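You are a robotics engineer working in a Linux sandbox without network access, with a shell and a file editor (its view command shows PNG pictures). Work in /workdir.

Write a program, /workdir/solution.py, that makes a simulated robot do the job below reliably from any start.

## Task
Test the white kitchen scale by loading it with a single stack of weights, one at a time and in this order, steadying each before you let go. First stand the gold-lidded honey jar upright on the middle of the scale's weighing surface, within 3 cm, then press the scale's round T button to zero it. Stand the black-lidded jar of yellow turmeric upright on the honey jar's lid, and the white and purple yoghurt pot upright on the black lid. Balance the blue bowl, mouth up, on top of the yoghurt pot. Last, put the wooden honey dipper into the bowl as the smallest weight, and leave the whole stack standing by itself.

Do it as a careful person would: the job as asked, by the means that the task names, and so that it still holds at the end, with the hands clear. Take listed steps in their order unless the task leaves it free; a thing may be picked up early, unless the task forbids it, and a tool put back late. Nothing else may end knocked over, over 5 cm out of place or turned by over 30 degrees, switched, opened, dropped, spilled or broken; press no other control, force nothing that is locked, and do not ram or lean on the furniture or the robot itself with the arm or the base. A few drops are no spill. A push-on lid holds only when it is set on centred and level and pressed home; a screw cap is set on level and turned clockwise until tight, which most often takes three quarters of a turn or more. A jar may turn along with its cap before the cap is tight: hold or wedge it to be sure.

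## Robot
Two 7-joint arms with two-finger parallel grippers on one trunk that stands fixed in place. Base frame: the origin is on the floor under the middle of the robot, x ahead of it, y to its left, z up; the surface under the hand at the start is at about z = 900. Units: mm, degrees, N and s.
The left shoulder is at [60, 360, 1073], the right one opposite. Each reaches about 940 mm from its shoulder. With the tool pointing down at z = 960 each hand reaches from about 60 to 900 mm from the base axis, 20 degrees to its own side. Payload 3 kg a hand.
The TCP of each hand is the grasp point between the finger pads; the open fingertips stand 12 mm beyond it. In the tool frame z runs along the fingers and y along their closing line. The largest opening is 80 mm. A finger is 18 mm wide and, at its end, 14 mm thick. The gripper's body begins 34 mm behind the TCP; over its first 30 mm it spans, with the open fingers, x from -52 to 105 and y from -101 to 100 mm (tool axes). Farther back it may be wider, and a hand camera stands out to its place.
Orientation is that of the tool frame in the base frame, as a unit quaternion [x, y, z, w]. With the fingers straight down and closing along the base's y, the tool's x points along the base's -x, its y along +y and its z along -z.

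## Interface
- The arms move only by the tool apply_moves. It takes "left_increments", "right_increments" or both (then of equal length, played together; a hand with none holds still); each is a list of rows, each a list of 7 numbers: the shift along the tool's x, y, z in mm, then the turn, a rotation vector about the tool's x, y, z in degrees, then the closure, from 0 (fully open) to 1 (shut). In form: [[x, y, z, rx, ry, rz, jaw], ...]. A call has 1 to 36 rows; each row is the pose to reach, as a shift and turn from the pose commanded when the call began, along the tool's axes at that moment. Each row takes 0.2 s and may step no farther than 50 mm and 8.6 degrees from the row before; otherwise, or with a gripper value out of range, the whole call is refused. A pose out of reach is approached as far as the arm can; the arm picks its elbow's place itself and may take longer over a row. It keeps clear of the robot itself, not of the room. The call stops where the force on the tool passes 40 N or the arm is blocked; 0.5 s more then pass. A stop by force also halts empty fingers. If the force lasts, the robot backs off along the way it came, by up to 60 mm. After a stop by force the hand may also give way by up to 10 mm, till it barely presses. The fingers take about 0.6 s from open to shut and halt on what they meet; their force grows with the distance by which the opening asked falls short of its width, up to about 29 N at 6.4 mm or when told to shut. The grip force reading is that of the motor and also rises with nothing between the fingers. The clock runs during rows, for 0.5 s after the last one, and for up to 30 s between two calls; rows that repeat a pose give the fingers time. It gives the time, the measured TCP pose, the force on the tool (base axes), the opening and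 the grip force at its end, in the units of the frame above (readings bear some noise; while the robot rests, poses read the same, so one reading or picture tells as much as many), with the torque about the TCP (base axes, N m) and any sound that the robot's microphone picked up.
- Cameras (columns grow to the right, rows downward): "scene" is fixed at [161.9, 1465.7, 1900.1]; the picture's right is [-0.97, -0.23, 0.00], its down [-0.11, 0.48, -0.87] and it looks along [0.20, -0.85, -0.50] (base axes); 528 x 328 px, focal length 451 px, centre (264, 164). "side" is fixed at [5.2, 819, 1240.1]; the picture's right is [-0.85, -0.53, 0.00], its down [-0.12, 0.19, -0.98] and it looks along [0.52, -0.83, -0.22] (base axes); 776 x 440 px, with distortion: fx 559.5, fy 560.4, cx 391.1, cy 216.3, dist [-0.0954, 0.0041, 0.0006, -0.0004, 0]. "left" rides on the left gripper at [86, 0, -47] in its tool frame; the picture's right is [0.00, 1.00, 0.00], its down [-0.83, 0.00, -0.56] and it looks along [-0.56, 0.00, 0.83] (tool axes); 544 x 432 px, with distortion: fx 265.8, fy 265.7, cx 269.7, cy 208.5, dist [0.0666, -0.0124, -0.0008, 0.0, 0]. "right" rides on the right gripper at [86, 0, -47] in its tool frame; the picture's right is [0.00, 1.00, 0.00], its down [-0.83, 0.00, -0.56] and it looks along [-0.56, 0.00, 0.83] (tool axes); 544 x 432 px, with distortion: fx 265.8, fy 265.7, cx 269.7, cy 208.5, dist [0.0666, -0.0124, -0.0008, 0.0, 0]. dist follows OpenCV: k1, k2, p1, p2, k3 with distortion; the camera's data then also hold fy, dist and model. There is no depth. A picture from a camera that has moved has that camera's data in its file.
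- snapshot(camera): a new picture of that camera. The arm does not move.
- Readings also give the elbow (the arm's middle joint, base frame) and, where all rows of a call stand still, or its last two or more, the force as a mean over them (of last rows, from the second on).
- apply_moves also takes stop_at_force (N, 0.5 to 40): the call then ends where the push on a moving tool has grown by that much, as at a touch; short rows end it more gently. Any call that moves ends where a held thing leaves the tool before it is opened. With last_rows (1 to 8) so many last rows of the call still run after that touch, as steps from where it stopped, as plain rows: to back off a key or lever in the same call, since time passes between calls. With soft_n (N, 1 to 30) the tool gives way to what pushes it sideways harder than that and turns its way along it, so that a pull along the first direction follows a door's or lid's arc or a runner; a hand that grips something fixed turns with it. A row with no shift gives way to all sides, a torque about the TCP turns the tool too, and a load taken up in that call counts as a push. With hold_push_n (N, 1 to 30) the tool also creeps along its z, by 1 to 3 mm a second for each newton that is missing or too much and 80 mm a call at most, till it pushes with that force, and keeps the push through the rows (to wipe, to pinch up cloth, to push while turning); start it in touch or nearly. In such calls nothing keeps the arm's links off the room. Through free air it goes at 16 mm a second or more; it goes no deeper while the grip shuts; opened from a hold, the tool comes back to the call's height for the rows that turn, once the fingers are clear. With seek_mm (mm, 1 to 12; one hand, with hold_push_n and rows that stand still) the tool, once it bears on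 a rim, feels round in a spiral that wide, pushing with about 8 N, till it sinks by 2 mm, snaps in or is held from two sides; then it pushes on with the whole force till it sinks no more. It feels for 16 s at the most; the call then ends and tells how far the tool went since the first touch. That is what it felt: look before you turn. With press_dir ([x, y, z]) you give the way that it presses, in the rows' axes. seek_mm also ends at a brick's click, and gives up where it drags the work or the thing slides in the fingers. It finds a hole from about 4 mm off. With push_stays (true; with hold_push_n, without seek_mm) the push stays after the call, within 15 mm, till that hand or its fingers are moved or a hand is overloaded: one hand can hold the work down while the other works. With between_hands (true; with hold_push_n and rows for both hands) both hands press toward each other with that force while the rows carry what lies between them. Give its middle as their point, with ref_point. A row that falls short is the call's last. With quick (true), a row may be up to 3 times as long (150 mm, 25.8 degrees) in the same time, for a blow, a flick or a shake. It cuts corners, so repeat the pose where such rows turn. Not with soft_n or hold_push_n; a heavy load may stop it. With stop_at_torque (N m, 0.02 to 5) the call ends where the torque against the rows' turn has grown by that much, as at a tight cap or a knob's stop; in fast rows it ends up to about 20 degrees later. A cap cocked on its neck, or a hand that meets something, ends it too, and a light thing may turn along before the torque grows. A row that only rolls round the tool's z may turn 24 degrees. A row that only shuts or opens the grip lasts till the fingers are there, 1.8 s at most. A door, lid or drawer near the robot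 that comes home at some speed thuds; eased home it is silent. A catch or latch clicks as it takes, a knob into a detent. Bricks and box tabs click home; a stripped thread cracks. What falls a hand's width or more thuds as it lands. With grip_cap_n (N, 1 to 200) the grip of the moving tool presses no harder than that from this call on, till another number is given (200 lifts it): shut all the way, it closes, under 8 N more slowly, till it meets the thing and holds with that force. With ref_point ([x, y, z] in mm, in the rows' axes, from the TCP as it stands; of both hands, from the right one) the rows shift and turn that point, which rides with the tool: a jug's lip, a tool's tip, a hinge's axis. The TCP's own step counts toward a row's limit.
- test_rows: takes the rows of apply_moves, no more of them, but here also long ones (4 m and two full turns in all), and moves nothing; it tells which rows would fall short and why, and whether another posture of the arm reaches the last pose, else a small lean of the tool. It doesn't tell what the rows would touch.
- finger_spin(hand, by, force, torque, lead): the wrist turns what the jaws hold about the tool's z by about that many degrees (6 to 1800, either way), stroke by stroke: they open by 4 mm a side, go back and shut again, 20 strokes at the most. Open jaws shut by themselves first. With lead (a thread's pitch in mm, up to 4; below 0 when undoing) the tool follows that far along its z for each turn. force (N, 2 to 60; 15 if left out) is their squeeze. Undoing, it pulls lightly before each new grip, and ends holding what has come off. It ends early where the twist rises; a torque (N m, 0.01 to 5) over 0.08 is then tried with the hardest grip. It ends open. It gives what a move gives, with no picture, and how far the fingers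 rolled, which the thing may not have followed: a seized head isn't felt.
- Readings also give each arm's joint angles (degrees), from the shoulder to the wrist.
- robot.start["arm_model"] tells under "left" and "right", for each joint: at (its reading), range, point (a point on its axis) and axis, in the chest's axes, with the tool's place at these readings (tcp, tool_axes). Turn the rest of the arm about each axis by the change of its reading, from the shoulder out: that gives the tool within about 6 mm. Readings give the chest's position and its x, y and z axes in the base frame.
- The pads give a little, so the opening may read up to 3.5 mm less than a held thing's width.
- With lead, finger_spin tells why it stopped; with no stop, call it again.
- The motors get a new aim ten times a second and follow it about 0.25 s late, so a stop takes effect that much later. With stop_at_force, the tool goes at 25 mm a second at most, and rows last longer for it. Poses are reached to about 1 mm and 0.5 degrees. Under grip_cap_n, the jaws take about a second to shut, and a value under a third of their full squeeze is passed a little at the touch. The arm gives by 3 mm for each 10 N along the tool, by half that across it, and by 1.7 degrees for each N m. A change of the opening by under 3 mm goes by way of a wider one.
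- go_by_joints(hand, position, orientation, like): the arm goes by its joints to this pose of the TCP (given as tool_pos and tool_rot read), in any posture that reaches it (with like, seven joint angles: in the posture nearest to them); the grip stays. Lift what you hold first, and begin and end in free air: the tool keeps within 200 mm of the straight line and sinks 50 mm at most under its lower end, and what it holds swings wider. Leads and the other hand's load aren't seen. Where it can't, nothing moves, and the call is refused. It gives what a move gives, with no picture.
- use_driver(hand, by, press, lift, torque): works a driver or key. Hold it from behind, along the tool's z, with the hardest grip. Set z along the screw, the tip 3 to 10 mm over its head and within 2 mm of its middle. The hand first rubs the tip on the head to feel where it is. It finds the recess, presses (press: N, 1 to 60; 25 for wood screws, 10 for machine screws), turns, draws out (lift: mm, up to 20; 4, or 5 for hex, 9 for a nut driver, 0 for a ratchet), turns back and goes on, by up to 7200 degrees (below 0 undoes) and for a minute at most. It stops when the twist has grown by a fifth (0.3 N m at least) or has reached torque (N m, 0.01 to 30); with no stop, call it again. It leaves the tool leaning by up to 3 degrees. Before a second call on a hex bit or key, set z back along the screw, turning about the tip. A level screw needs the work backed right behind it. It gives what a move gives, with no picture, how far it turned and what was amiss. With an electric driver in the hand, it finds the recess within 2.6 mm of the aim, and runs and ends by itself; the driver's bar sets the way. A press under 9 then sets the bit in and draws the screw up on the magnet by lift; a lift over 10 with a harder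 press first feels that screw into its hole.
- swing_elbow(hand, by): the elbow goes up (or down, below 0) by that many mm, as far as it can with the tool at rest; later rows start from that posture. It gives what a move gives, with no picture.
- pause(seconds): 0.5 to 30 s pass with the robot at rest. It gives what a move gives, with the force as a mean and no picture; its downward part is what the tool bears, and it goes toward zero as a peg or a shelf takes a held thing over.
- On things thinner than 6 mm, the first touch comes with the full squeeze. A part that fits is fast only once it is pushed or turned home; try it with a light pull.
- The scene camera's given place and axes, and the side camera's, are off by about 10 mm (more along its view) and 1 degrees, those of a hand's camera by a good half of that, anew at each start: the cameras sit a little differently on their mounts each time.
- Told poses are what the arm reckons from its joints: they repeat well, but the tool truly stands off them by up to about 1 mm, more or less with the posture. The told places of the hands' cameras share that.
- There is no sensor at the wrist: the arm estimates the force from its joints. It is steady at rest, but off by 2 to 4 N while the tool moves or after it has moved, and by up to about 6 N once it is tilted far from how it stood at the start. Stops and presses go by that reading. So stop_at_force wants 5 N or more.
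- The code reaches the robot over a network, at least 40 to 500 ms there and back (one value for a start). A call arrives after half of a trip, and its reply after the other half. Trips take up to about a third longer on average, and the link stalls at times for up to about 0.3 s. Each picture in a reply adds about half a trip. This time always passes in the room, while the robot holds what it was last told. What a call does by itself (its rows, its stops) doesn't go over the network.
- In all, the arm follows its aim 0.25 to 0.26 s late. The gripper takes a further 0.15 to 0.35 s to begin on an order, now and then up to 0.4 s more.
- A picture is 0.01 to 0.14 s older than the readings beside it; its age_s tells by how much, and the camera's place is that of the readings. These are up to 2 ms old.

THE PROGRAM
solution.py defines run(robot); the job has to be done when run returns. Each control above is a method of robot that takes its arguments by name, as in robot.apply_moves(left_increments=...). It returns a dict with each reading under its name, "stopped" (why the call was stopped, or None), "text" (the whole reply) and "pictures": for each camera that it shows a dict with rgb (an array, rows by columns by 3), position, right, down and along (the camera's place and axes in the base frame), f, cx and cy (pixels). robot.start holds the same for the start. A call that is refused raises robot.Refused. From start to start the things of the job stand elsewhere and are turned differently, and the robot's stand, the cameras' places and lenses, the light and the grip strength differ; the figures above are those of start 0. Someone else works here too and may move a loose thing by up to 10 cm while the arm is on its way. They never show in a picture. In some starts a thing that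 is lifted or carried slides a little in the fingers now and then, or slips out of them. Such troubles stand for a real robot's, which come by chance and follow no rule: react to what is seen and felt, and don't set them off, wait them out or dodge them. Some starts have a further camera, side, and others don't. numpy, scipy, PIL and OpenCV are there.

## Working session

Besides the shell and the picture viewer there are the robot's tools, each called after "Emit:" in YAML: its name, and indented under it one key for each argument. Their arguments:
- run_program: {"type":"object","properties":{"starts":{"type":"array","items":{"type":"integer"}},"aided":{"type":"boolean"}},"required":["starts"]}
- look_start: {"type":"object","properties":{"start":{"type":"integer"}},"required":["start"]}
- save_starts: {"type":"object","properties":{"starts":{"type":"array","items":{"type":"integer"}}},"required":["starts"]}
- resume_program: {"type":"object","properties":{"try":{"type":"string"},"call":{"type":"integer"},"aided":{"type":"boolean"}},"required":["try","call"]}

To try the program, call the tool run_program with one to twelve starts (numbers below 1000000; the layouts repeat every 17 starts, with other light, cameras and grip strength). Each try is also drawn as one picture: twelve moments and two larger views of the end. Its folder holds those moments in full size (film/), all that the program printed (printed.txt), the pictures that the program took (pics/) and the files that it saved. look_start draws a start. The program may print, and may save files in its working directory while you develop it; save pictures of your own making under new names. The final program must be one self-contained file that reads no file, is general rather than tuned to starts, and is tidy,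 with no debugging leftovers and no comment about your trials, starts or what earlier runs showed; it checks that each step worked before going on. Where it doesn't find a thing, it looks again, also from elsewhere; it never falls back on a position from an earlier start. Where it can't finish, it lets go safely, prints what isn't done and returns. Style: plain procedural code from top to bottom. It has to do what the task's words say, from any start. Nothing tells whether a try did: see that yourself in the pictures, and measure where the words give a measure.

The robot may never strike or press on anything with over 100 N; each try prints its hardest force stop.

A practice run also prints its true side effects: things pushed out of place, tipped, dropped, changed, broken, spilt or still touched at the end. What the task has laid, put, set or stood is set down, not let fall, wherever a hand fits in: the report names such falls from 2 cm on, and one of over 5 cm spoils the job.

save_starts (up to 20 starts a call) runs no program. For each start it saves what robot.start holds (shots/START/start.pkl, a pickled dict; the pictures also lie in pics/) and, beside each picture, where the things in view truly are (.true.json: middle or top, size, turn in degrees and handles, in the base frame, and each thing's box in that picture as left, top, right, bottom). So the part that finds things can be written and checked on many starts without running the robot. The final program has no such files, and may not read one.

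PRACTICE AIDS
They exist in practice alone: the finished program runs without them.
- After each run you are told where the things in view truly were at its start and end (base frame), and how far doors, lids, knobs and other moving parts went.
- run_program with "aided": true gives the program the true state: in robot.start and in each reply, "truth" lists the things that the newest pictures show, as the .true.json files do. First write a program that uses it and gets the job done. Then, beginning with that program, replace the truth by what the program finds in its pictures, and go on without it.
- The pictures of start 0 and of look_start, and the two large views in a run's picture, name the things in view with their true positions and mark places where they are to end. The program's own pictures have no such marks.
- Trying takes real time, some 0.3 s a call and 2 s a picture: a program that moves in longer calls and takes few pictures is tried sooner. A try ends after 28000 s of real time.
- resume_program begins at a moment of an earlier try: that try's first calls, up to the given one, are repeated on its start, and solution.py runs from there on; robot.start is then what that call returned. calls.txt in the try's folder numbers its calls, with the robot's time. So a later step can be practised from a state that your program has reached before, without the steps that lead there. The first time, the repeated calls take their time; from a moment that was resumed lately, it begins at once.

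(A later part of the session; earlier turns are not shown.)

```bash
cd /workdir; mkdir -p dev; cat > dev/tab.py <<'E'
import json,glob,pickle,sys
import numpy as np
def truth(i):
    d={}
    for f in glob.glob(f'/workdir/shots/{i}/pics/*.true.json'):
        for t in json.load(open(f))['things']:
            k=t['name']
            p=t.get('centre',t.get('top'))
            d[(k,tuple(p))]=t
    return list(d.values())
if __name__=='__main__':
  for i in sys.argv[1:]:
    s=pickle.load(open(f'/workdir/shots/{i}/start.pkl','rb'))
    print('==',i,'L',s['left_tool_pos'],'R',s['right_tool_pos'],list(s['pictures']),s['chest position'], s['pictures']['left']['f'], s['pictures']['left']['rgb'].shape, s['pictures']['scene']['position'])
    for t in sorted(truth(i),key=lambda t:t['name']):
        if 'cooktop' in t['name']: continue
        print('   ',t['name'],t.get('centre',t.get('top')),t.get('size'),t.get('yaw'),t.get('tilt'),t.get('foot_top_z'))
E
python3 dev/tab.py $(seq 0 16)
```

```text
== 0 L [633.6, 246.8, 1192.2] R [568.6, -280.4, 1240.0] ['scene', 'right', 'left', 'side'] [0.0, -0.1, 1073.0] 265.8 (432, 544, 3) [ 161.9 1465.7 1900.1]
    black jar lid [578.0, 158.0, 982.0] [54.0, 54.0, 15.0] -170.0 0 [974.0, 989.0]
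    cereal bowl [500.0, -233.0, 934.0] [150.0, 148.0, 68.0] -90.0 0 [900.0, 968.0]
    dried flower [743.0, 125.0, 922.0] [171.0, 33.0, 28.0] -90.0 0 [908.0, 936.0]
    dried flower [694.0, 104.0, 921.0] [180.0, 33.0, 26.0] -90.0 0 [908.0, 934.0]
    glass mug [740.0, -12.0, 969.0] [104.0, 80.0, 121.0] -90.0 0 [908.0, 1029.0]
    honey dipper [777.0, -148.0, 908.0] [108.0, 22.0, 22.0] -132.0 6 [892.0, 924.0]
    honey jar [367.0, -266.0, 948.0] [70.0, 70.0, 96.0] 114.0 0 [900.0, 996.0]
    kitchen scale pan [438.0, 0.0, 918.0] [146.0, 140.0] -90.0 None None
    kitchen scale tare button [334.0, -55.0, 919.0] None None None None
    lid [367.0, -266.0, 992.0] [60.0, 59.0, 14.0] 114.0 0 [985.0, 999.0]
    steel saucepan [680.0, 607.0, 1020.0] [372.0, 188.0, 124.0] 106.0 0 [958.0, 1082.0]
    turmeric jar [578.0, 158.0, 943.0] [64.0, 64.0, 86.0] -170.0 0 [900.0, 986.0]
    wooden spoon [630.0, 315.0, 908.0] [299.0, 48.0, 16.0] 2.0 0 [900.0, 916.0]
    yoghurt pot [336.0, 325.0, 934.0] [68.0, 68.0, 67.0] -123.0 0 [900.0, 967.0]
== 1 L [600.7, 221.8, 1266.3] R [623.3, -313.4, 1198.4] ['scene', 'right', 'left', 'side'] [0.0, 0.0, 1073.0] 265.8 (432, 544, 3) [ 885.6 -432.6 1871.1]
    black jar lid [617.0, 196.0, 982.0] [54.0, 54.0, 15.0] -144.0 0 [974.0, 989.0]
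    cereal bowl [550.0, -183.0, 934.0] [150.0, 148.0, 68.0] -90.0 0 [900.0, 968.0]
    dried flower [744.0, 154.0, 921.0] [180.0, 33.0, 26.0] -90.0 0 [908.0, 934.0]
    glass milk bottle [920.0, -440.0, 994.0] [72.0, 72.0, 188.0] -100.0 0 [900.0, 1088.0]
    glass mug [698.0, -450.0, 961.0] [104.0, 80.0, 121.0] -125.0 0 [900.0, 1021.0]
    glass mug [790.0, 38.0, 969.0] [104.0, 80.0, 121.0] -90.0 0 [908.0, 1029.0]
    honey dipper [827.0, -98.0, 908.0] [108.0, 22.0, 22.0] -132.0 6 [892.0, 924.0]
    honey jar [337.0, -388.0, 948.0] [70.0, 70.0, 96.0] 175.0 0 [900.0, 996.0]
    kitchen scale pan [488.0, 50.0, 918.0] [146.0, 140.0] -90.0 None None
    kitchen scale tare button [384.0, -5.0, 919.0] None None None None
    lid [337.0, -388.0, 992.0] [60.0, 59.0, 14.0] 175.0 0 [985.0, 999.0]
    lid [920.0, -440.0, 1085.0] [44.0, 44.0, 12.0] -100.0 0 [1079.0, 1091.0]
    tea strainer [565.0, -450.0, 924.0] [184.0, 65.0, 47.0] 82.0 0 [900.0, 947.0]
    turmeric jar [617.0, 196.0, 943.0] [64.0, 64.0, 86.0] -144.0 0 [900.0, 986.0]
    wooden spoon [680.0, 365.0, 908.0] [299.0, 48.0, 16.0] 2.0 0 [900.0, 916.0]
    yoghurt pot [369.0, 286.0, 934.0] [68.0, 68.0, 67.0] -123.0 0 [900.0, 967.0]
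== 2 L [470.7, 264.1, 1297.6] R [587.5, -257.2, 1236.9] ['scene', 'right', 'left', 'side'] [0.1, -0.0, 1072.9] 265.8 (432, 544, 3) [ 743.6  600.2 1825. ]
    black jar lid [626.0, 269.0, 982.0] [54.0, 54.0, 15.0] -174.0 0 [974.0, 989.0]
    cereal bowl [550.0, -183.0, 934.0] [150.0, 148.0, 68.0] -90.0 0 [900.0, 968.0]
    glass mug [698.0, -450.0, 961.0] [104.0, 80.0, 121.0] -125.0 0 [900.0, 1021.0]
    honey dipper [827.0, -98.0, 908.0] [108.0, 22.0, 22.0] -132.0 6 [892.0, 924.0]
    honey jar [411.0, -211.0, 948.0] [70.0, 70.0, 96.0] 170.0 0 [900.0, 996.0]
    kitchen scale [470.0, 50.0, 909.0] [170.0, 220.0, 18.0] -90.0 0 [900.0, 918.0]
    kitchen scale pan [488.0, 50.0, 918.0] [146.0, 140.0] -90.0 None None
    kitchen scale tare button [384.0, -5.0, 919.0] None None None None
    lid [411.0, -211.0, 992.0] [60.0, 59.0, 14.0] 170.0 0 [985.0, 999.0]
    lid [920.0, -440.0, 1085.0] [44.0, 44.0, 12.0] -100.0 0 [1079.0, 1091.0]
    tea strainer [565.0, -450.0, 924.0] [184.0, 65.0, 47.0] 82.0 0 [900.0, 947.0]
    turmeric jar [626.0, 269.0, 943.0] [64.0, 64.0, 86.0] -174.0 0 [900.0, 986.0]
    yoghurt pot [340.0, 385.0, 934.0] [68.0, 68.0, 67.0] 117.0 0 [900.0, 967.0]
== 3 L [567.6, 269.7, 1204.8] R [563.8, -289.1, 1284.5] ['scene', 'right', 'left', 'side'] [-0.1, -0.1, 1073.1] 265.8 (432, 544, 3) [ 898.4 -760.8 1625.2]
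    black jar lid [410.0, 169.0, 982.0] [54.0, 54.0, 15.0] 168.0 0 [974.0, 989.0]
    cereal bowl [600.0, -233.0, 934.0] [150.0, 148.0, 68.0] -90.0 0 [900.0, 968.0]
    honey dipper [877.0, -148.0, 908.0] [108.0, 22.0, 22.0] -132.0 6 [892.0, 924.0]
    honey jar [427.0, -384.0, 948.0] [70.0, 70.0, 96.0] 83.0 0 [900.0, 996.0]
    kitchen scale [520.0, 0.0, 909.0] [170.0, 220.0, 18.0] -90.0 0 [900.0, 918.0]
    kitchen scale pan [538.0, 0.0, 918.0] [146.0, 140.0] -90.0 None None
    kitchen scale tare button [434.0, -55.0, 919.0] None None None None
    lid [427.0, -384.0, 992.0] [60.0, 59.0, 14.0] 83.0 0 [985.0, 999.0]
    steel saucepan [780.0, 607.0, 1020.0] [372.0, 188.0, 124.0] 106.0 0 [958.0, 1082.0]
    tea strainer [615.0, -500.0, 924.0] [184.0, 65.0, 47.0] 82.0 0 [900.0, 947.0]
    turmeric jar [410.0, 169.0, 943.0] [64.0, 64.0, 86.0] 168.0 0 [900.0, 986.0]
    wooden spoon [730.0, 315.0, 908.0] [299.0, 48.0, 16.0] 2.0 0 [900.0, 916.0]
    yoghurt pot [384.0, 411.0, 934.0] [68.0, 68.0, 67.0] -31.0 0 [900.0, 967.0]
== 4 L [565.6, 243.6, 1219.5] R [509.2, -252.2, 1292.8] ['scene', 'right', 'left', 'side'] [0.1, 0.0, 1072.8] 265.8 (432, 544, 3) [ 283.4  757.4 1643.4]
    black jar lid [422.0, 375.0, 982.0] [54.0, 54.0, 15.0] 151.0 0 [974.0, 989.0]
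    cereal bowl [500.0, -183.0, 934.0] [150.0, 148.0, 68.0] -90.0 0 [900.0, 968.0]
    dried flower [694.0, 154.0, 921.0] [180.0, 33.0, 26.0] -90.0 0 [908.0, 934.0]
    dried flower [744.0, 175.0, 922.0] [171.0, 33.0, 28.0] -90.0 0 [908.0, 936.0]
    glass mug [740.0, 38.0, 969.0] [104.0, 80.0, 121.0] -90.0 0 [908.0, 1029.0]
    honey dipper [777.0, -98.0, 908.0] [108.0, 22.0, 22.0] -132.0 6 [892.0, 924.0]
    honey jar [358.0, -303.0, 948.0] [70.0, 70.0, 96.0] 46.0 0 [900.0, 996.0]
    kitchen scale [420.0, 50.0, 909.0] [170.0, 220.0, 18.0] -90.0 0 [900.0, 918.0]
    kitchen scale pan [438.0, 50.0, 918.0] [146.0, 140.0] -90.0 None None
    kitchen scale tare button [334.0, -5.0, 919.0] None None None None
    lid [358.0, -303.0, 992.0] [60.0, 59.0, 14.0] 46.0 0 [985.0, 999.0]
    turmeric jar [422.0, 375.0, 943.0] [64.0, 64.0, 86.0] 151.0 0 [900.0, 986.0]
    wooden spoon [630.0, 365.0, 908.0] [299.0, 48.0, 16.0] 2.0 0 [900.0, 916.0]
    yoghurt pot [301.0, 230.0, 934.0] [68.0, 68.0, 67.0] 116.0 0 [900.0, 967.0]
== 5 L [577.7, 358.2, 1239.9] R [455.1, -168.9, 1295.6] ['scene', 'right', 'left', 'side'] [-0.1, 0.0, 1073.0] 265.8 (432, 544, 3) [  64.6  498.8 1847.4]
    black jar lid [471.0, 378.0, 982.0] [54.0, 54.0, 15.0] 134.0 0 [974.0, 989.0]
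    cereal bowl [600.0, -233.0, 934.0] [150.0, 148.0, 68.0] -90.0 0 [900.0, 968.0]
    honey dipper [877.0, -148.0, 908.0] [108.0, 22.0, 22.0] -132.0 6 [892.0, 924.0]
    honey jar [410.0, -222.0, 948.0] [70.0, 70.0, 96.0] -114.0 0 [900.0, 996.0]
    kitchen scale [520.0, 0.0, 909.0] [170.0, 220.0, 18.0] -90.0 0 [900.0, 918.0]
    kitchen scale pan [538.0, 0.0, 918.0] [146.0, 140.0] -90.0 None None
    kitchen scale tare button [434.0, -55.0, 919.0] None None None None
    lid [410.0, -222.0, 992.0] [60.0, 59.0, 14.0] -114.0 0 [985.0, 999.0]
    steel saucepan [780.0, 607.0, 1020.0] [372.0, 188.0, 124.0] 106.0 0 [958.0, 1082.0]
    turmeric jar [471.0, 378.0, 943.0] [64.0, 64.0, 86.0] 134.0 0 [900.0, 986.0]
    wooden spoon [730.0, 315.0, 908.0] [299.0, 48.0, 16.0] 2.0 0 [900.0, 916.0]
    yoghurt pot [329.0, 402.0, 934.0] [68.0, 68.0, 67.0] 9.0 0 [900.0, 967.0]
== 6 L [575.6, 192.9, 1244.7] R [619.0, -310.3, 1233.9] ['scene', 'right', 'left', 'side'] [-0.1, -0.2, 1073.0] 265.8 (432, 544, 3) [ -75.5   -3.7 1501.1]
    black jar lid [369.0, 322.0, 982.0] [54.0, 54.0, 15.0] 141.0 0 [974.0, 989.0]
    cereal bowl [500.0, -233.0, 934.0] [150.0, 148.0, 68.0] -90.0 0 [900.0, 968.0]
    dried flower [694.0, 104.0, 921.0] [180.0, 33.0, 26.0] -90.0 0 [908.0, 934.0]
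    glass mug [648.0, -500.0, 961.0] [104.0, 80.0, 121.0] -125.0 0 [900.0, 1021.0]
    glass mug [740.0, -12.0, 969.0] [104.0, 80.0, 121.0] -90.0 0 [908.0, 1029.0]
    honey dipper [777.0, -148.0, 908.0] [108.0, 22.0, 22.0] -132.0 6 [892.0, 924.0]
    honey jar [283.0, -137.0, 948.0] [70.0, 70.0, 96.0] -85.0 0 [900.0, 996.0]
    kitchen scale pan [438.0, 0.0, 918.0] [146.0, 140.0] -90.0 None None
    kitchen scale tare button [334.0, -55.0, 919.0] None None None None
    lid [283.0, -137.0, 992.0] [60.0, 59.0, 14.0] -85.0 0 [985.0, 999.0]
    lid [870.0, -490.0, 1085.0] [44.0, 44.0, 12.0] -100.0 0 [1079.0, 1091.0]
    tea strainer [515.0, -500.0, 924.0] [184.0, 65.0, 47.0] 82.0 0 [900.0, 947.0]
    turmeric jar [369.0, 322.0, 943.0] [64.0, 64.0, 86.0] 141.0 0 [900.0, 986.0]
    wooden spoon [630.0, 315.0, 908.0] [299.0, 48.0, 16.0] 2.0 0 [900.0, 916.0]
    yoghurt pot [348.0, 194.0, 934.0] [68.0, 68.0, 67.0] 40.0 0 [900.0, 967.0]
== 7 L [619.0, 317.3, 1266.3] R [559.3, -91.3, 1247.0] ['scene', 'right', 'left', 'side'] [0.1, 0.1, 1073.0] 265.8 (432, 544, 3) [ 193.6  919.  1614.7]
    black jar lid [427.0, 460.0, 982.0] [54.0, 54.0, 15.0] -43.0 0 [974.0, 989.0]
    cereal bowl [550.0, -133.0, 934.0] [150.0, 148.0, 68.0] -90.0 0 [900.0, 968.0]
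    dried flower [744.0, 204.0, 921.0] [180.0, 33.0, 26.0] -90.0 0 [908.0, 934.0]
    dried flower [793.0, 225.0, 922.0] [171.0, 33.0, 28.0] -90.0 0 [908.0, 936.0]
    glass mug [790.0, 88.0, 969.0] [104.0, 80.0, 121.0] -90.0 0 [908.0, 1029.0]
    honey dipper [827.0, -48.0, 908.0] [108.0, 22.0, 22.0] -132.0 6 [892.0, 924.0]
    honey jar [333.0, -185.0, 948.0] [70.0, 70.0, 96.0] -109.0 0 [900.0, 996.0]
    kitchen scale [470.0, 100.0, 909.0] [170.0, 220.0, 18.0] -90.0 0 [900.0, 918.0]
    kitchen scale pan [488.0, 100.0, 918.0] [146.0, 140.0] -90.0 None None
    lid [333.0, -185.0, 992.0] [60.0, 59.0, 14.0] -109.0 0 [985.0, 999.0]
    tea strainer [565.0, -400.0, 924.0] [184.0, 65.0, 47.0] 82.0 0 [900.0, 947.0]
    turmeric jar [427.0, 460.0, 943.0] [64.0, 64.0, 86.0] -43.0 0 [900.0, 986.0]
    wooden spoon [680.0, 415.0, 908.0] [299.0, 48.0, 16.0] 2.0 0 [900.0, 916.0]
    yoghurt pot [376.0, 250.0, 934.0] [68.0, 68.0, 67.0] 85.0 0 [900.0, 967.0]
== 8 L [591.3, 265.1, 1203.2] R [499.5, -194.8, 1245.4] ['scene', 'right', 'left', 'side'] [0.0, -0.1, 1073.0] 265.8 (432, 544, 3) [ 962.6 -418.7 1824.7]
    black jar lid [472.0, 311.0, 982.0] [54.0, 54.0, 15.0] -69.0 0 [974.0, 989.0]
    cereal bowl [600.0, -233.0, 934.0] [150.0, 148.0, 68.0] -90.0 0 [900.0, 968.0]
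    dried flower [794.0, 104.0, 921.0] [180.0, 33.0, 26.0] -90.0 0 [908.0, 934.0]
    honey dipper [877.0, -148.0, 908.0] [108.0, 22.0, 22.0] -132.0 6 [892.0, 924.0]
    honey jar [430.0, -290.0, 948.0] [70.0, 70.0, 96.0] 22.0 0 [900.0, 996.0]
    kitchen scale [520.0, 0.0, 909.0] [170.0, 220.0, 18.0] -90.0 0 [900.0, 918.0]
    kitchen scale pan [538.0, 0.0, 918.0] [146.0, 140.0] -90.0 None None
    kitchen scale tare button [434.0, -55.0, 919.0] None None None None
    lid [430.0, -290.0, 992.0] [60.0, 59.0, 14.0] 22.0 0 [985.0, 999.0]
    steel saucepan [780.0, 607.0, 1020.0] [372.0, 188.0, 124.0] 106.0 0 [958.0, 1082.0]
    turmeric jar [472.0, 311.0, 943.0] [64.0, 64.0, 86.0] -69.0 0 [900.0, 986.0]
    wooden spoon [730.0, 315.0, 908.0] [299.0, 48.0, 16.0] 2.0 0 [900.0, 916.0]
    yoghurt pot [376.0, 416.0, 934.0] [68.0, 68.0, 67.0] -178.0 0 [900.0, 967.0]
== 9 L [617.2, 267.5, 1205.1] R [580.3, -314.9, 1262.5] ['scene', 'right', 'left', 'side'] [-0.2, -0.1, 1073.0] 265.8 (432, 544, 3) [ -63.    -4.2 1525.1]
    black jar lid [524.0, 264.0, 982.0] [54.0, 54.0, 15.0] -113.0 0 [974.0, 989.0]
    cereal bowl [600.0, -233.0, 934.0] [150.0, 148.0, 68.0] -90.0 0 [900.0, 968.0]
    glass mug [748.0, -500.0, 961.0] [104.0, 80.0, 121.0] -125.0 0 [900.0, 1021.0]
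    honey dipper [877.0, -148.0, 908.0] [108.0, 22.0, 22.0] -132.0 6 [892.0, 924.0]
    honey jar [449.0, -399.0, 948.0] [70.0, 70.0, 96.0] -63.0 0 [900.0, 996.0]
    kitchen scale pan [538.0, 0.0, 918.0] [146.0, 140.0] -90.0 None None
    kitchen scale tare button [434.0, -55.0, 919.0] None None None None
    lid [449.0, -399.0, 992.0] [60.0, 59.0, 14.0] -63.0 0 [985.0, 999.0]
    steel saucepan [780.0, 607.0, 1020.0] [372.0, 188.0, 124.0] 106.0 0 [958.0, 1082.0]
    tea strainer [615.0, -500.0, 924.0] [184.0, 65.0, 47.0] 82.0 0 [900.0, 947.0]
    turmeric jar [524.0, 264.0, 943.0] [64.0, 64.0, 86.0] -113.0 0 [900.0, 986.0]
    wooden spoon [730.0, 315.0, 908.0] [299.0, 48.0, 16.0] 2.0 0 [900.0, 916.0]
    yoghurt pot [368.0, 388.0, 934.0] [68.0, 68.0, 67.0] -104.0 0 [900.0, 967.0]
== 10 L [608.1, 303.2, 1250.0] R [524.4, -227.1, 1221.0] ['scene', 'right', 'left', 'side'] [0.1, -0.0, 1073.1] 265.8 (432, 544, 3) [ 293.9  831.4 1558.8]
    black jar lid [563.0, 286.0, 982.0] [54.0, 54.0, 15.0] 92.0 0 [974.0, 989.0]
    cereal bowl [550.0, -183.0, 934.0] [150.0, 148.0, 68.0] -90.0 0 [900.0, 968.0]
    dried flower [744.0, 154.0, 921.0] [180.0, 33.0, 26.0] -90.0 0 [908.0, 934.0]
    glass mug [698.0, -450.0, 961.0] [104.0, 80.0, 121.0] -125.0 0 [900.0, 1021.0]
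    honey dipper [827.0, -98.0, 908.0] [108.0, 22.0, 22.0] -132.0 6 [892.0, 924.0]
    honey jar [308.0, -227.0, 948.0] [70.0, 70.0, 96.0] -142.0 0 [900.0, 996.0]
    kitchen scale pan [488.0, 50.0, 918.0] [146.0, 140.0] -90.0 None None
    kitchen scale tare button [384.0, -5.0, 919.0] None None None None
    lid [308.0, -227.0, 992.0] [60.0, 59.0, 14.0] -142.0 0 [985.0, 999.0]
    steel saucepan [730.0, 657.0, 1020.0] [372.0, 188.0, 124.0] 106.0 0 [958.0, 1082.0]
    tea strainer [565.0, -450.0, 924.0] [184.0, 65.0, 47.0] 82.0 0 [900.0, 947.0]
    turmeric jar [563.0, 286.0, 943.0] [64.0, 64.0, 86.0] 92.0 0 [900.0, 986.0]
    wooden spoon [680.0, 365.0, 908.0] [299.0, 48.0, 16.0] 2.0 0 [900.0, 916.0]
    yoghurt pot [362.0, 303.0, 934.0] [68.0, 68.0, 67.0] 35.0 0 [900.0, 967.0]
== 11 L [497.9, 242.7, 1201.3] R [566.7, -225.3, 1197.9] ['scene', 'right', 'left', 'side'] [-0.0, 0.0, 1073.0] 265.8 (432, 544, 3) [ -79.3  -14.9 1497.6]
    black jar lid [517.0, 274.0, 982.0] [54.0, 54.0, 15.0] -58.0 0 [974.0, 989.0]
    cereal bowl [550.0, -183.0, 934.0] [150.0, 148.0, 68.0] -90.0 0 [900.0, 968.0]
    dried flower [744.0, 154.0, 921.0] [180.0, 33.0, 26.0] -90.0 0 [908.0, 934.0]
    glass mug [698.0, -450.0, 961.0] [104.0, 80.0, 121.0] -125.0 0 [900.0, 1021.0]
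    honey dipper [827.0, -98.0, 908.0] [108.0, 22.0, 22.0] -132.0 6 [892.0, 924.0]
    honey jar [387.0, -97.0, 948.0] [70.0, 70.0, 96.0] -105.0 0 [900.0, 996.0]
    kitchen scale [470.0, 50.0, 909.0] [170.0, 220.0, 18.0] -90.0 0 [900.0, 918.0]
    kitchen scale pan [488.0, 50.0, 918.0] [146.0, 140.0] -90.0 None None
    kitchen scale tare button [384.0, -5.0, 919.0] None None None None
    lid [387.0, -97.0, 992.0] [60.0, 59.0, 14.0] -105.0 0 [985.0, 999.0]
    tea strainer [565.0, -450.0, 924.0] [184.0, 65.0, 47.0] 82.0 0 [900.0, 947.0]
    turmeric jar [517.0, 274.0, 943.0] [64.0, 64.0, 86.0] -58.0 0 [900.0, 986.0]
    wooden spoon [680.0, 365.0, 908.0] [299.0, 48.0, 16.0] 2.0 0 [900.0, 916.0]
    yoghurt pot [383.0, 271.0, 934.0] [68.0, 68.0, 67.0] -21.0 0 [900.0, 967.0]
== 12 L [620.9, 208.3, 1235.3] R [461.4, -147.7, 1237.1] ['scene', 'right', 'left', 'side'] [-0.0, 0.0, 1073.0] 265.8 (432, 544, 3) [ 367.8 1002.1 1871.2]
    black jar lid [565.0, 236.0, 982.0] [54.0, 54.0, 15.0] -23.0 0 [974.0, 989.0]
    cereal bowl [600.0, -183.0, 934.0] [150.0, 148.0, 68.0] -90.0 0 [900.0, 968.0]
    dried flower [794.0, 154.0, 921.0] [180.0, 33.0, 26.0] -90.0 0 [908.0, 934.0]
    dried flower [843.0, 175.0, 922.0] [171.0, 33.0, 28.0] -90.0 0 [908.0, 936.0]
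    glass mug [840.0, 38.0, 969.0] [104.0, 80.0, 121.0] -90.0 0 [908.0, 1029.0]
    honey dipper [877.0, -98.0, 908.0] [108.0, 22.0, 22.0] -132.0 6 [892.0, 924.0]
    honey jar [396.0, -98.0, 948.0] [70.0, 70.0, 96.0] -141.0 0 [900.0, 996.0]
    kitchen scale [520.0, 50.0, 909.0] [170.0, 220.0, 18.0] -90.0 0 [900.0, 918.0]
    kitchen scale pan [538.0, 50.0, 918.0] [146.0, 140.0] -90.0 None None
    kitchen scale tare button [434.0, -5.0, 919.0] None None None None
    lid [396.0, -98.0, 992.0] [60.0, 59.0, 14.0] -141.0 0 [985.0, 999.0]
    turmeric jar [565.0, 236.0, 943.0] [64.0, 64.0, 86.0] -23.0 0 [900.0, 986.0]
    wooden spoon [730.0, 365.0, 908.0] [299.0, 48.0, 16.0] 2.0 0 [900.0, 916.0]
    yoghurt pot [345.0, 73.0, 934.0] [68.0, 68.0, 67.0] 66.0 0 [900.0, 967.0]
== 13 L [479.7, 71.3, 1288.3] R [435.3, -285.8, 1226.7] ['scene', 'right', 'left', 'side'] [-0.1, -0.2, 1072.9] 265.8 (432, 544, 3) [ 760.8 -640.6 1803.7]
    black jar lid [545.0, 262.0, 982.0] [54.0, 54.0, 15.0] -105.0 0 [974.0, 989.0]
    cereal bowl [650.0, -283.0, 934.0] [150.0, 148.0, 68.0] -90.0 0 [900.0, 968.0]
    honey dipper [927.0, -198.0, 908.0] [108.0, 22.0, 22.0] -132.0 6 [892.0, 924.0]
    honey jar [449.0, -395.0, 948.0] [70.0, 70.0, 96.0] -8.0 0 [900.0, 996.0]
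    kitchen scale [570.0, -50.0, 909.0] [170.0, 220.0, 18.0] -90.0 0 [900.0, 918.0]
    kitchen scale pan [588.0, -50.0, 918.0] [146.0, 140.0] -90.0 None None
    kitchen scale tare button [484.0, -105.0, 919.0] None None None None
    lid [449.0, -395.0, 992.0] [60.0, 59.0, 14.0] -8.0 0 [985.0, 999.0]
    turmeric jar [545.0, 262.0, 943.0] [64.0, 64.0, 86.0] -104.0 0 [900.0, 986.0]
    yoghurt pot [585.0, 95.0, 934.0] [68.0, 68.0, 67.0] 154.0 0 [900.0, 967.0]
== 14 L [488.5, 318.2, 1293.6] R [644.4, -214.0, 1195.3] ['scene', 'right', 'left', 'side'] [-0.1, -0.0, 1073.2] 265.8 (432, 544, 3) [ 822.3  607.6 1793.5]
    black jar lid [572.0, 224.0, 982.0] [54.0, 54.0, 15.0] -16.0 0 [974.0, 989.0]
    cereal bowl [550.0, -183.0, 934.0] [150.0, 148.0, 68.0] -90.0 0 [900.0, 968.0]
    glass mug [698.0, -450.0, 961.0] [104.0, 80.0, 121.0] -125.0 0 [900.0, 1021.0]
    glass mug [790.0, 38.0, 969.0] [104.0, 80.0, 121.0] -90.0 0 [908.0, 1029.0]
    honey dipper [827.0, -98.0, 908.0] [108.0, 22.0, 22.0] -132.0 6 [892.0, 924.0]
    honey jar [350.0, -103.0, 948.0] [70.0, 70.0, 96.0] 18.0 0 [900.0, 996.0]
    kitchen scale pan [488.0, 50.0, 918.0] [146.0, 140.0] -90.0 None None
    kitchen scale tare button [384.0, -5.0, 919.0] None None None None
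    lid [350.0, -103.0, 992.0] [60.0, 59.0, 14.0] 18.0 0 [985.0, 999.0]
    lid [920.0, -440.0, 1085.0] [44.0, 44.0, 12.0] -100.0 0 [1079.0, 1091.0]
    tea strainer [565.0, -450.0, 924.0] [184.0, 65.0, 47.0] 82.0 0 [900.0, 947.0]
    turmeric jar [572.0, 224.0, 943.0] [64.0, 64.0, 86.0] -16.0 0 [900.0, 986.0]
    white plate [790.0, 48.0, 910.0] [200.0, 200.0, 19.0] -90.0 0 [900.0, 919.0]
    yoghurt pot [431.0, 425.0, 934.0] [68.0, 68.0, 67.0] 162.0 0 [900.0, 967.0]
== 15 L [489.6, 257.5, 1207.5] R [534.6, -249.3, 1214.0] ['scene', 'right', 'left', 'side'] [-0.1, 0.0, 1073.1] 265.8 (432, 544, 3) [ 950.7 -833.7 1924.2]
    black jar lid [614.0, 209.0, 982.0] [54.0, 54.0, 15.0] -57.0 0 [974.0, 989.0]
    cereal bowl [650.0, -183.0, 934.0] [150.0, 148.0, 68.0] -90.0 0 [900.0, 968.0]
    glass mug [798.0, -450.0, 961.0] [104.0, 80.0, 121.0] -125.0 0 [900.0, 1021.0]
    honey dipper [927.0, -98.0, 908.0] [108.0, 22.0, 22.0] -132.0 6 [892.0, 924.0]
    honey jar [505.0, -195.0, 948.0] [70.0, 70.0, 96.0] -47.0 0 [900.0, 996.0]
    kitchen scale [570.0, 50.0, 909.0] [170.0, 220.0, 18.0] -90.0 0 [900.0, 918.0]
    kitchen scale pan [588.0, 50.0, 918.0] [146.0, 140.0] -90.0 None None
    kitchen scale tare button [484.0, -5.0, 919.0] None None None None
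    lid [505.0, -195.0, 992.0] [60.0, 59.0, 14.0] -47.0 0 [985.0, 999.0]
    tea strainer [665.0, -450.0, 924.0] [184.0, 65.0, 47.0] 82.0 0 [900.0, 947.0]
    turmeric jar [614.0, 209.0, 943.0] [64.0, 64.0, 86.0] -57.0 0 [900.0, 986.0]
    wooden spoon [780.0, 365.0, 908.0] [299.0, 48.0, 16.0] 2.0 0 [900.0, 916.0]
    yoghurt pot [430.0, 308.0, 934.0] [68.0, 68.0, 67.0] 109.0 0 [900.0, 967.0]
== 16 L [495.3, 164.8, 1281.9] R [650.0, -235.1, 1195.4] ['scene', 'right', 'left', 'side'] [-0.0, -0.0, 1073.1] 265.8 (432, 544, 3) [ 224.  -733.3 1548.3]
    black jar lid [717.0, 202.0, 982.0] [54.0, 54.0, 15.0] 85.0 0 [974.0, 989.0]
    cereal bowl [600.0, -183.0, 934.0] [150.0, 148.0, 68.0] -90.0 0 [900.0, 968.0]
    glass milk bottle [970.0, -440.0, 994.0] [72.0, 72.0, 188.0] -100.0 0 [900.0, 1088.0]
    glass mug [748.0, -450.0, 961.0] [104.0, 80.0, 121.0] -125.0 0 [900.0, 1021.0]
    glass mug [840.0, 38.0, 969.0] [104.0, 80.0, 121.0] -90.0 0 [908.0, 1029.0]
    honey dipper [877.0, -98.0, 908.0] [108.0, 22.0, 22.0] -132.0 6 [892.0, 924.0]
    honey jar [353.0, -235.0, 948.0] [70.0, 70.0, 96.0] 4.0 0 [900.0, 996.0]
    kitchen scale [520.0, 50.0, 909.0] [170.0, 220.0, 18.0] -90.0 0 [900.0, 918.0]
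    kitchen scale pan [538.0, 50.0, 918.0] [146.0, 140.0] -90.0 None None
    kitchen scale tare button [434.0, -5.0, 919.0] None None None None
    lid [353.0, -235.0, 992.0] [60.0, 59.0, 14.0] 4.0 0 [985.0, 999.0]
    lid [970.0, -440.0, 1085.0] [44.0, 44.0, 12.0] -100.0 0 [1079.0, 1091.0]
    tea strainer [615.0, -450.0, 924.0] [184.0, 65.0, 47.0] 82.0 0 [900.0, 947.0]
    turmeric jar [717.0, 202.0, 943.0] [64.0, 64.0, 86.0] 85.0 0 [900.0, 986.0]
    white plate [840.0, 48.0, 910.0] [200.0, 200.0, 19.0] -90.0 0 [900.0, 919.0]
    yoghurt pot [421.0, 281.0, 934.0] [68.0, 68.0, 67.0] 69.0 0 [900.0, 967.0]
```

```bash
cd /workdir; cat > dev/mont.py <<'E'
import cv2,sys,pickle,numpy as np
def mont(ims,cols,w=None):
    H=max(i.shape[0] for i in ims);W=max(i.shape[1] for i in ims)
    rows=(len(ims)+cols-1)//cols
    o=np.zeros((rows*H,cols*W,3),np.uint8)
    for k,i in enumerate(ims):
        r,c=divmod(k,cols); o[r*H:r*H+i.shape[0],c*W:c*W+i.shape[1]]=i
    return o
if __name__=='__main__':
    cam=sys.argv[1]; ims=[]
    for i in sys.argv[3:]:
        s=pickle.load(open(f'/workdir/shots/{i}/start.pkl','rb'))
        if cam not in s['pictures']: continue
        im=s['pictures'][cam]['rgb'][...,::-1].copy()
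        cv2.putText(im,i,(5,20),0,0.7,(0,255,0),2); ims.append(im)
    cv2.imwrite('/workdir/dev/m_%s.png'%cam,mont(ims,int(sys.argv[2])))
E
python3 dev/mont.py side 2 0 1 2 3 4 5;python3 dev/mont.py scene 3 0 1 2 3 4 5 6 7 8
```

```text
(no output)
```

View /workdir/dev/m_side.png

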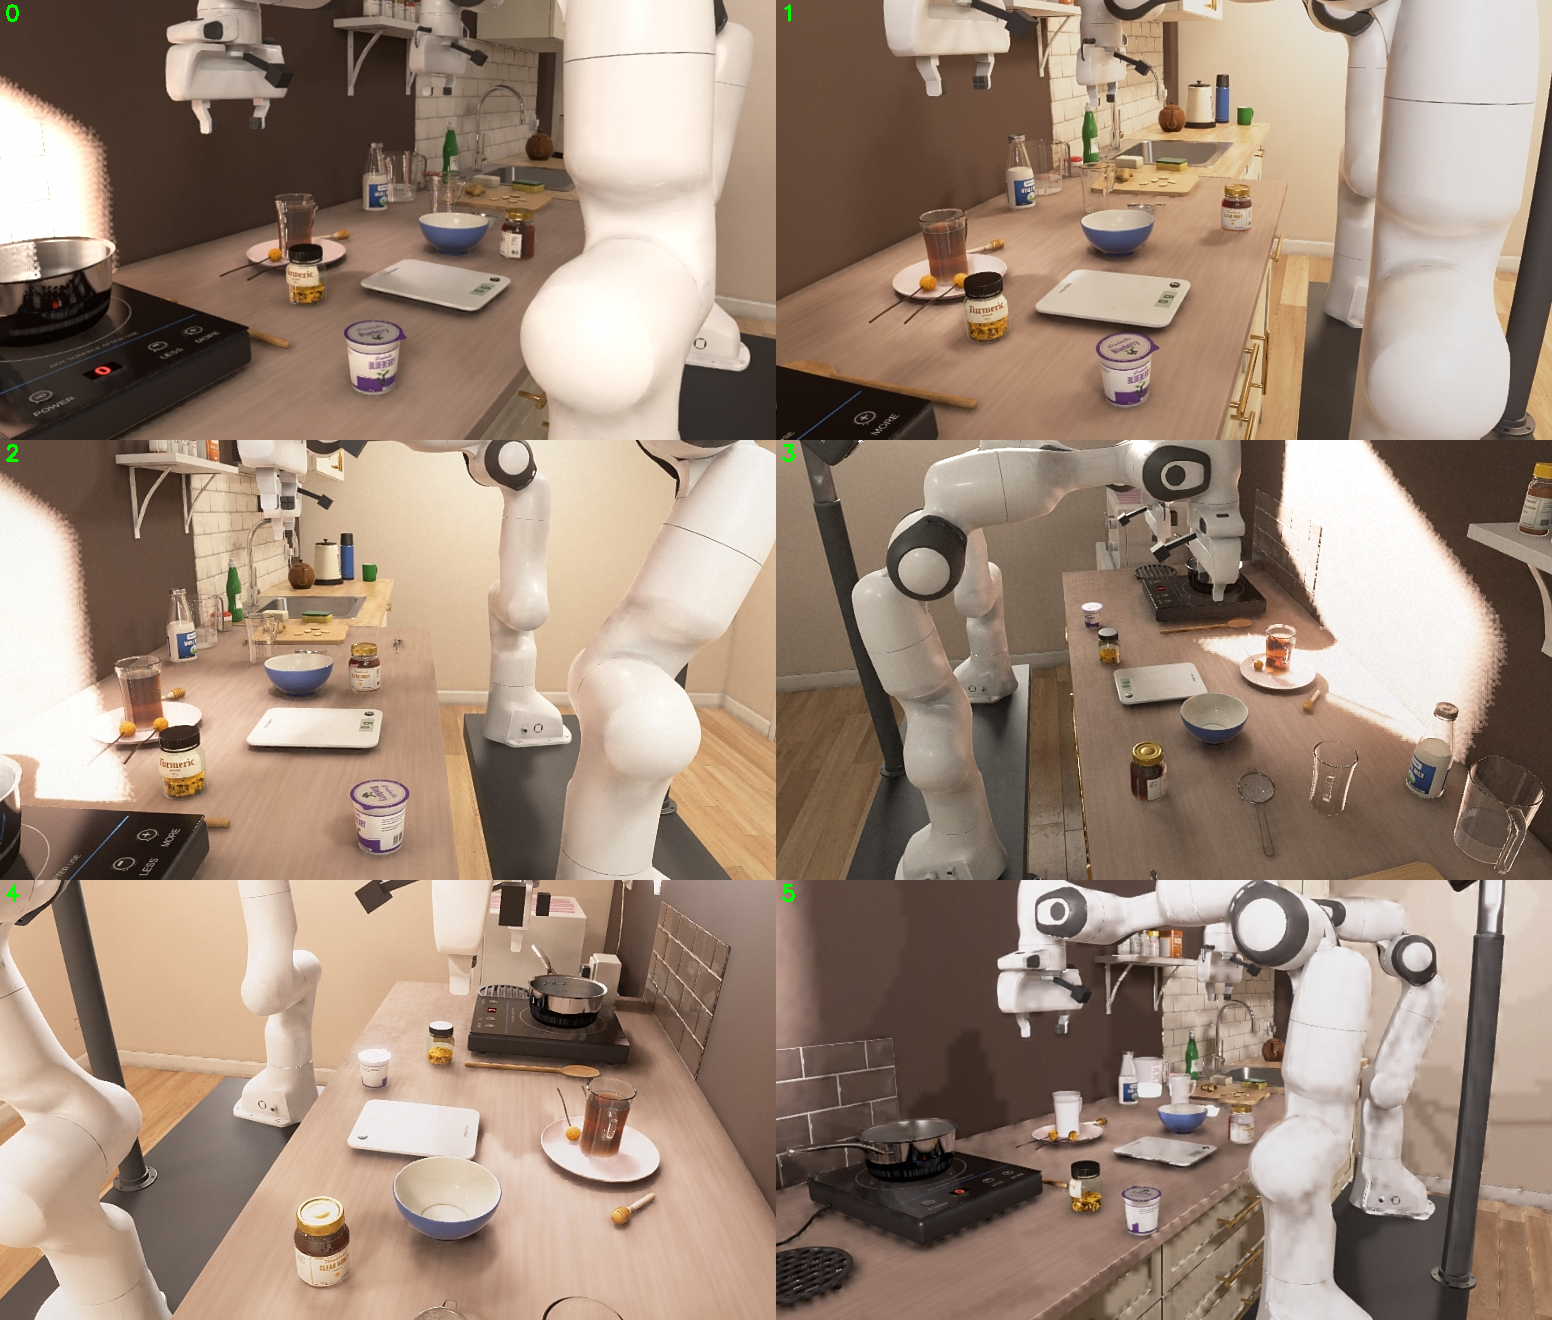

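View /workdir/dev/m_scene.png

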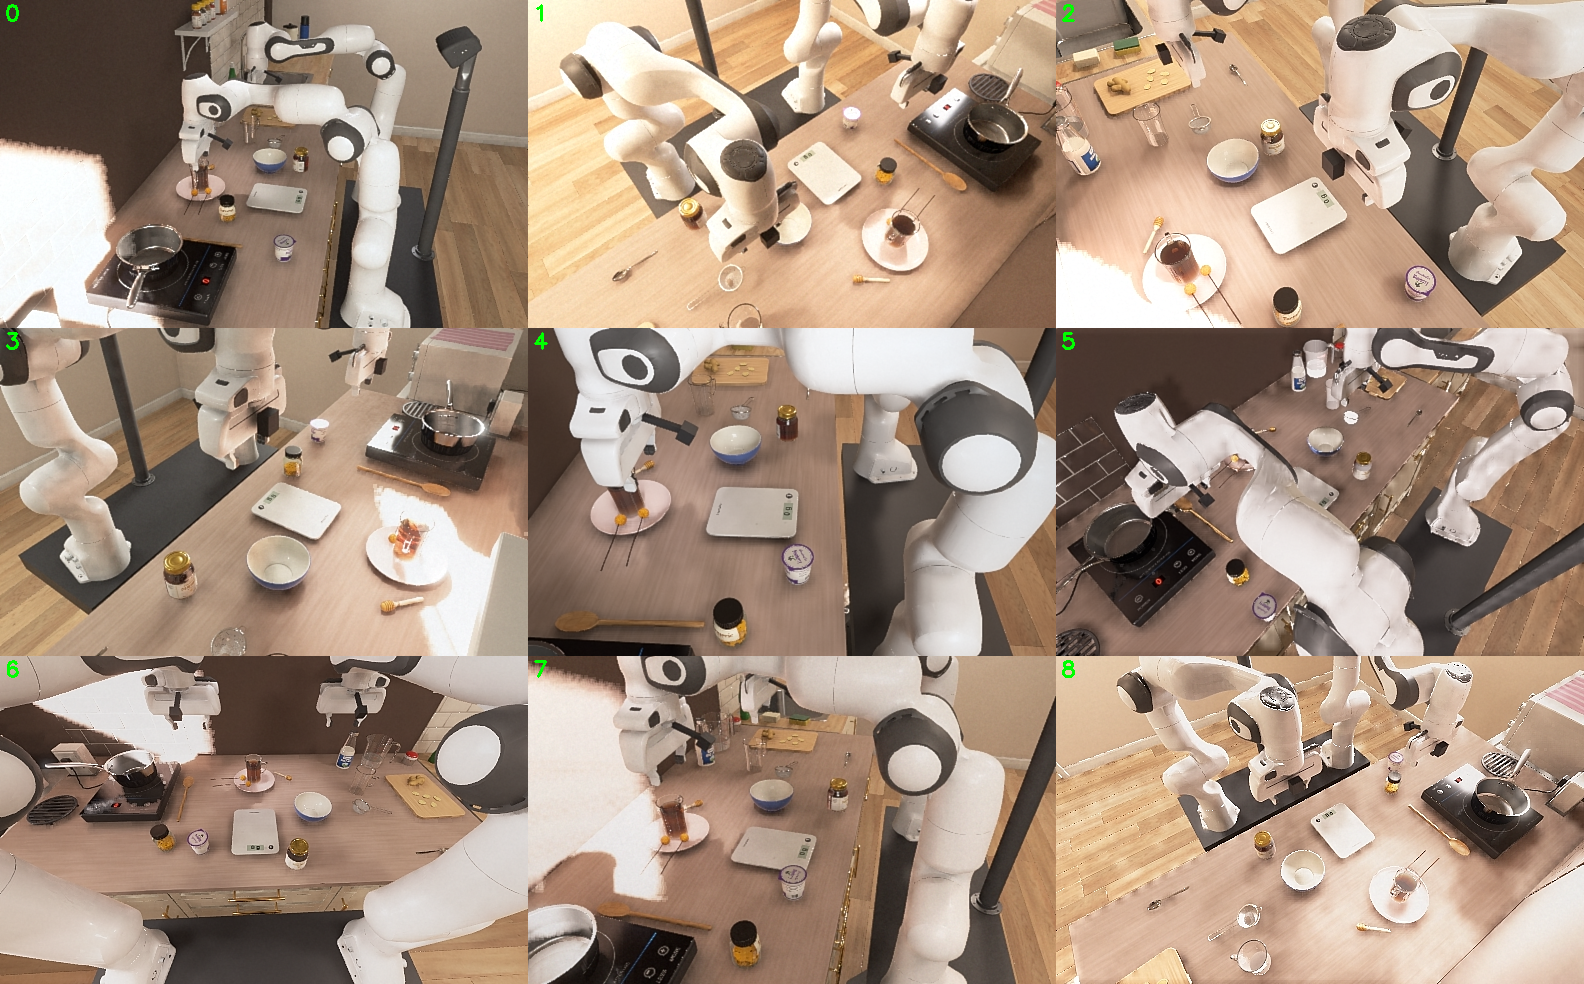

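```bash
cd /workdir; python3 dev/mont.py right 3 0 1 2 3 4 5 6 7 8;python3 dev/mont.py left 3 8 9 10 11 12 13 14 15 16; python3 dev/mont.py side 2 8 9 10 11 12 13 14 15
```

```text
(no output)
```

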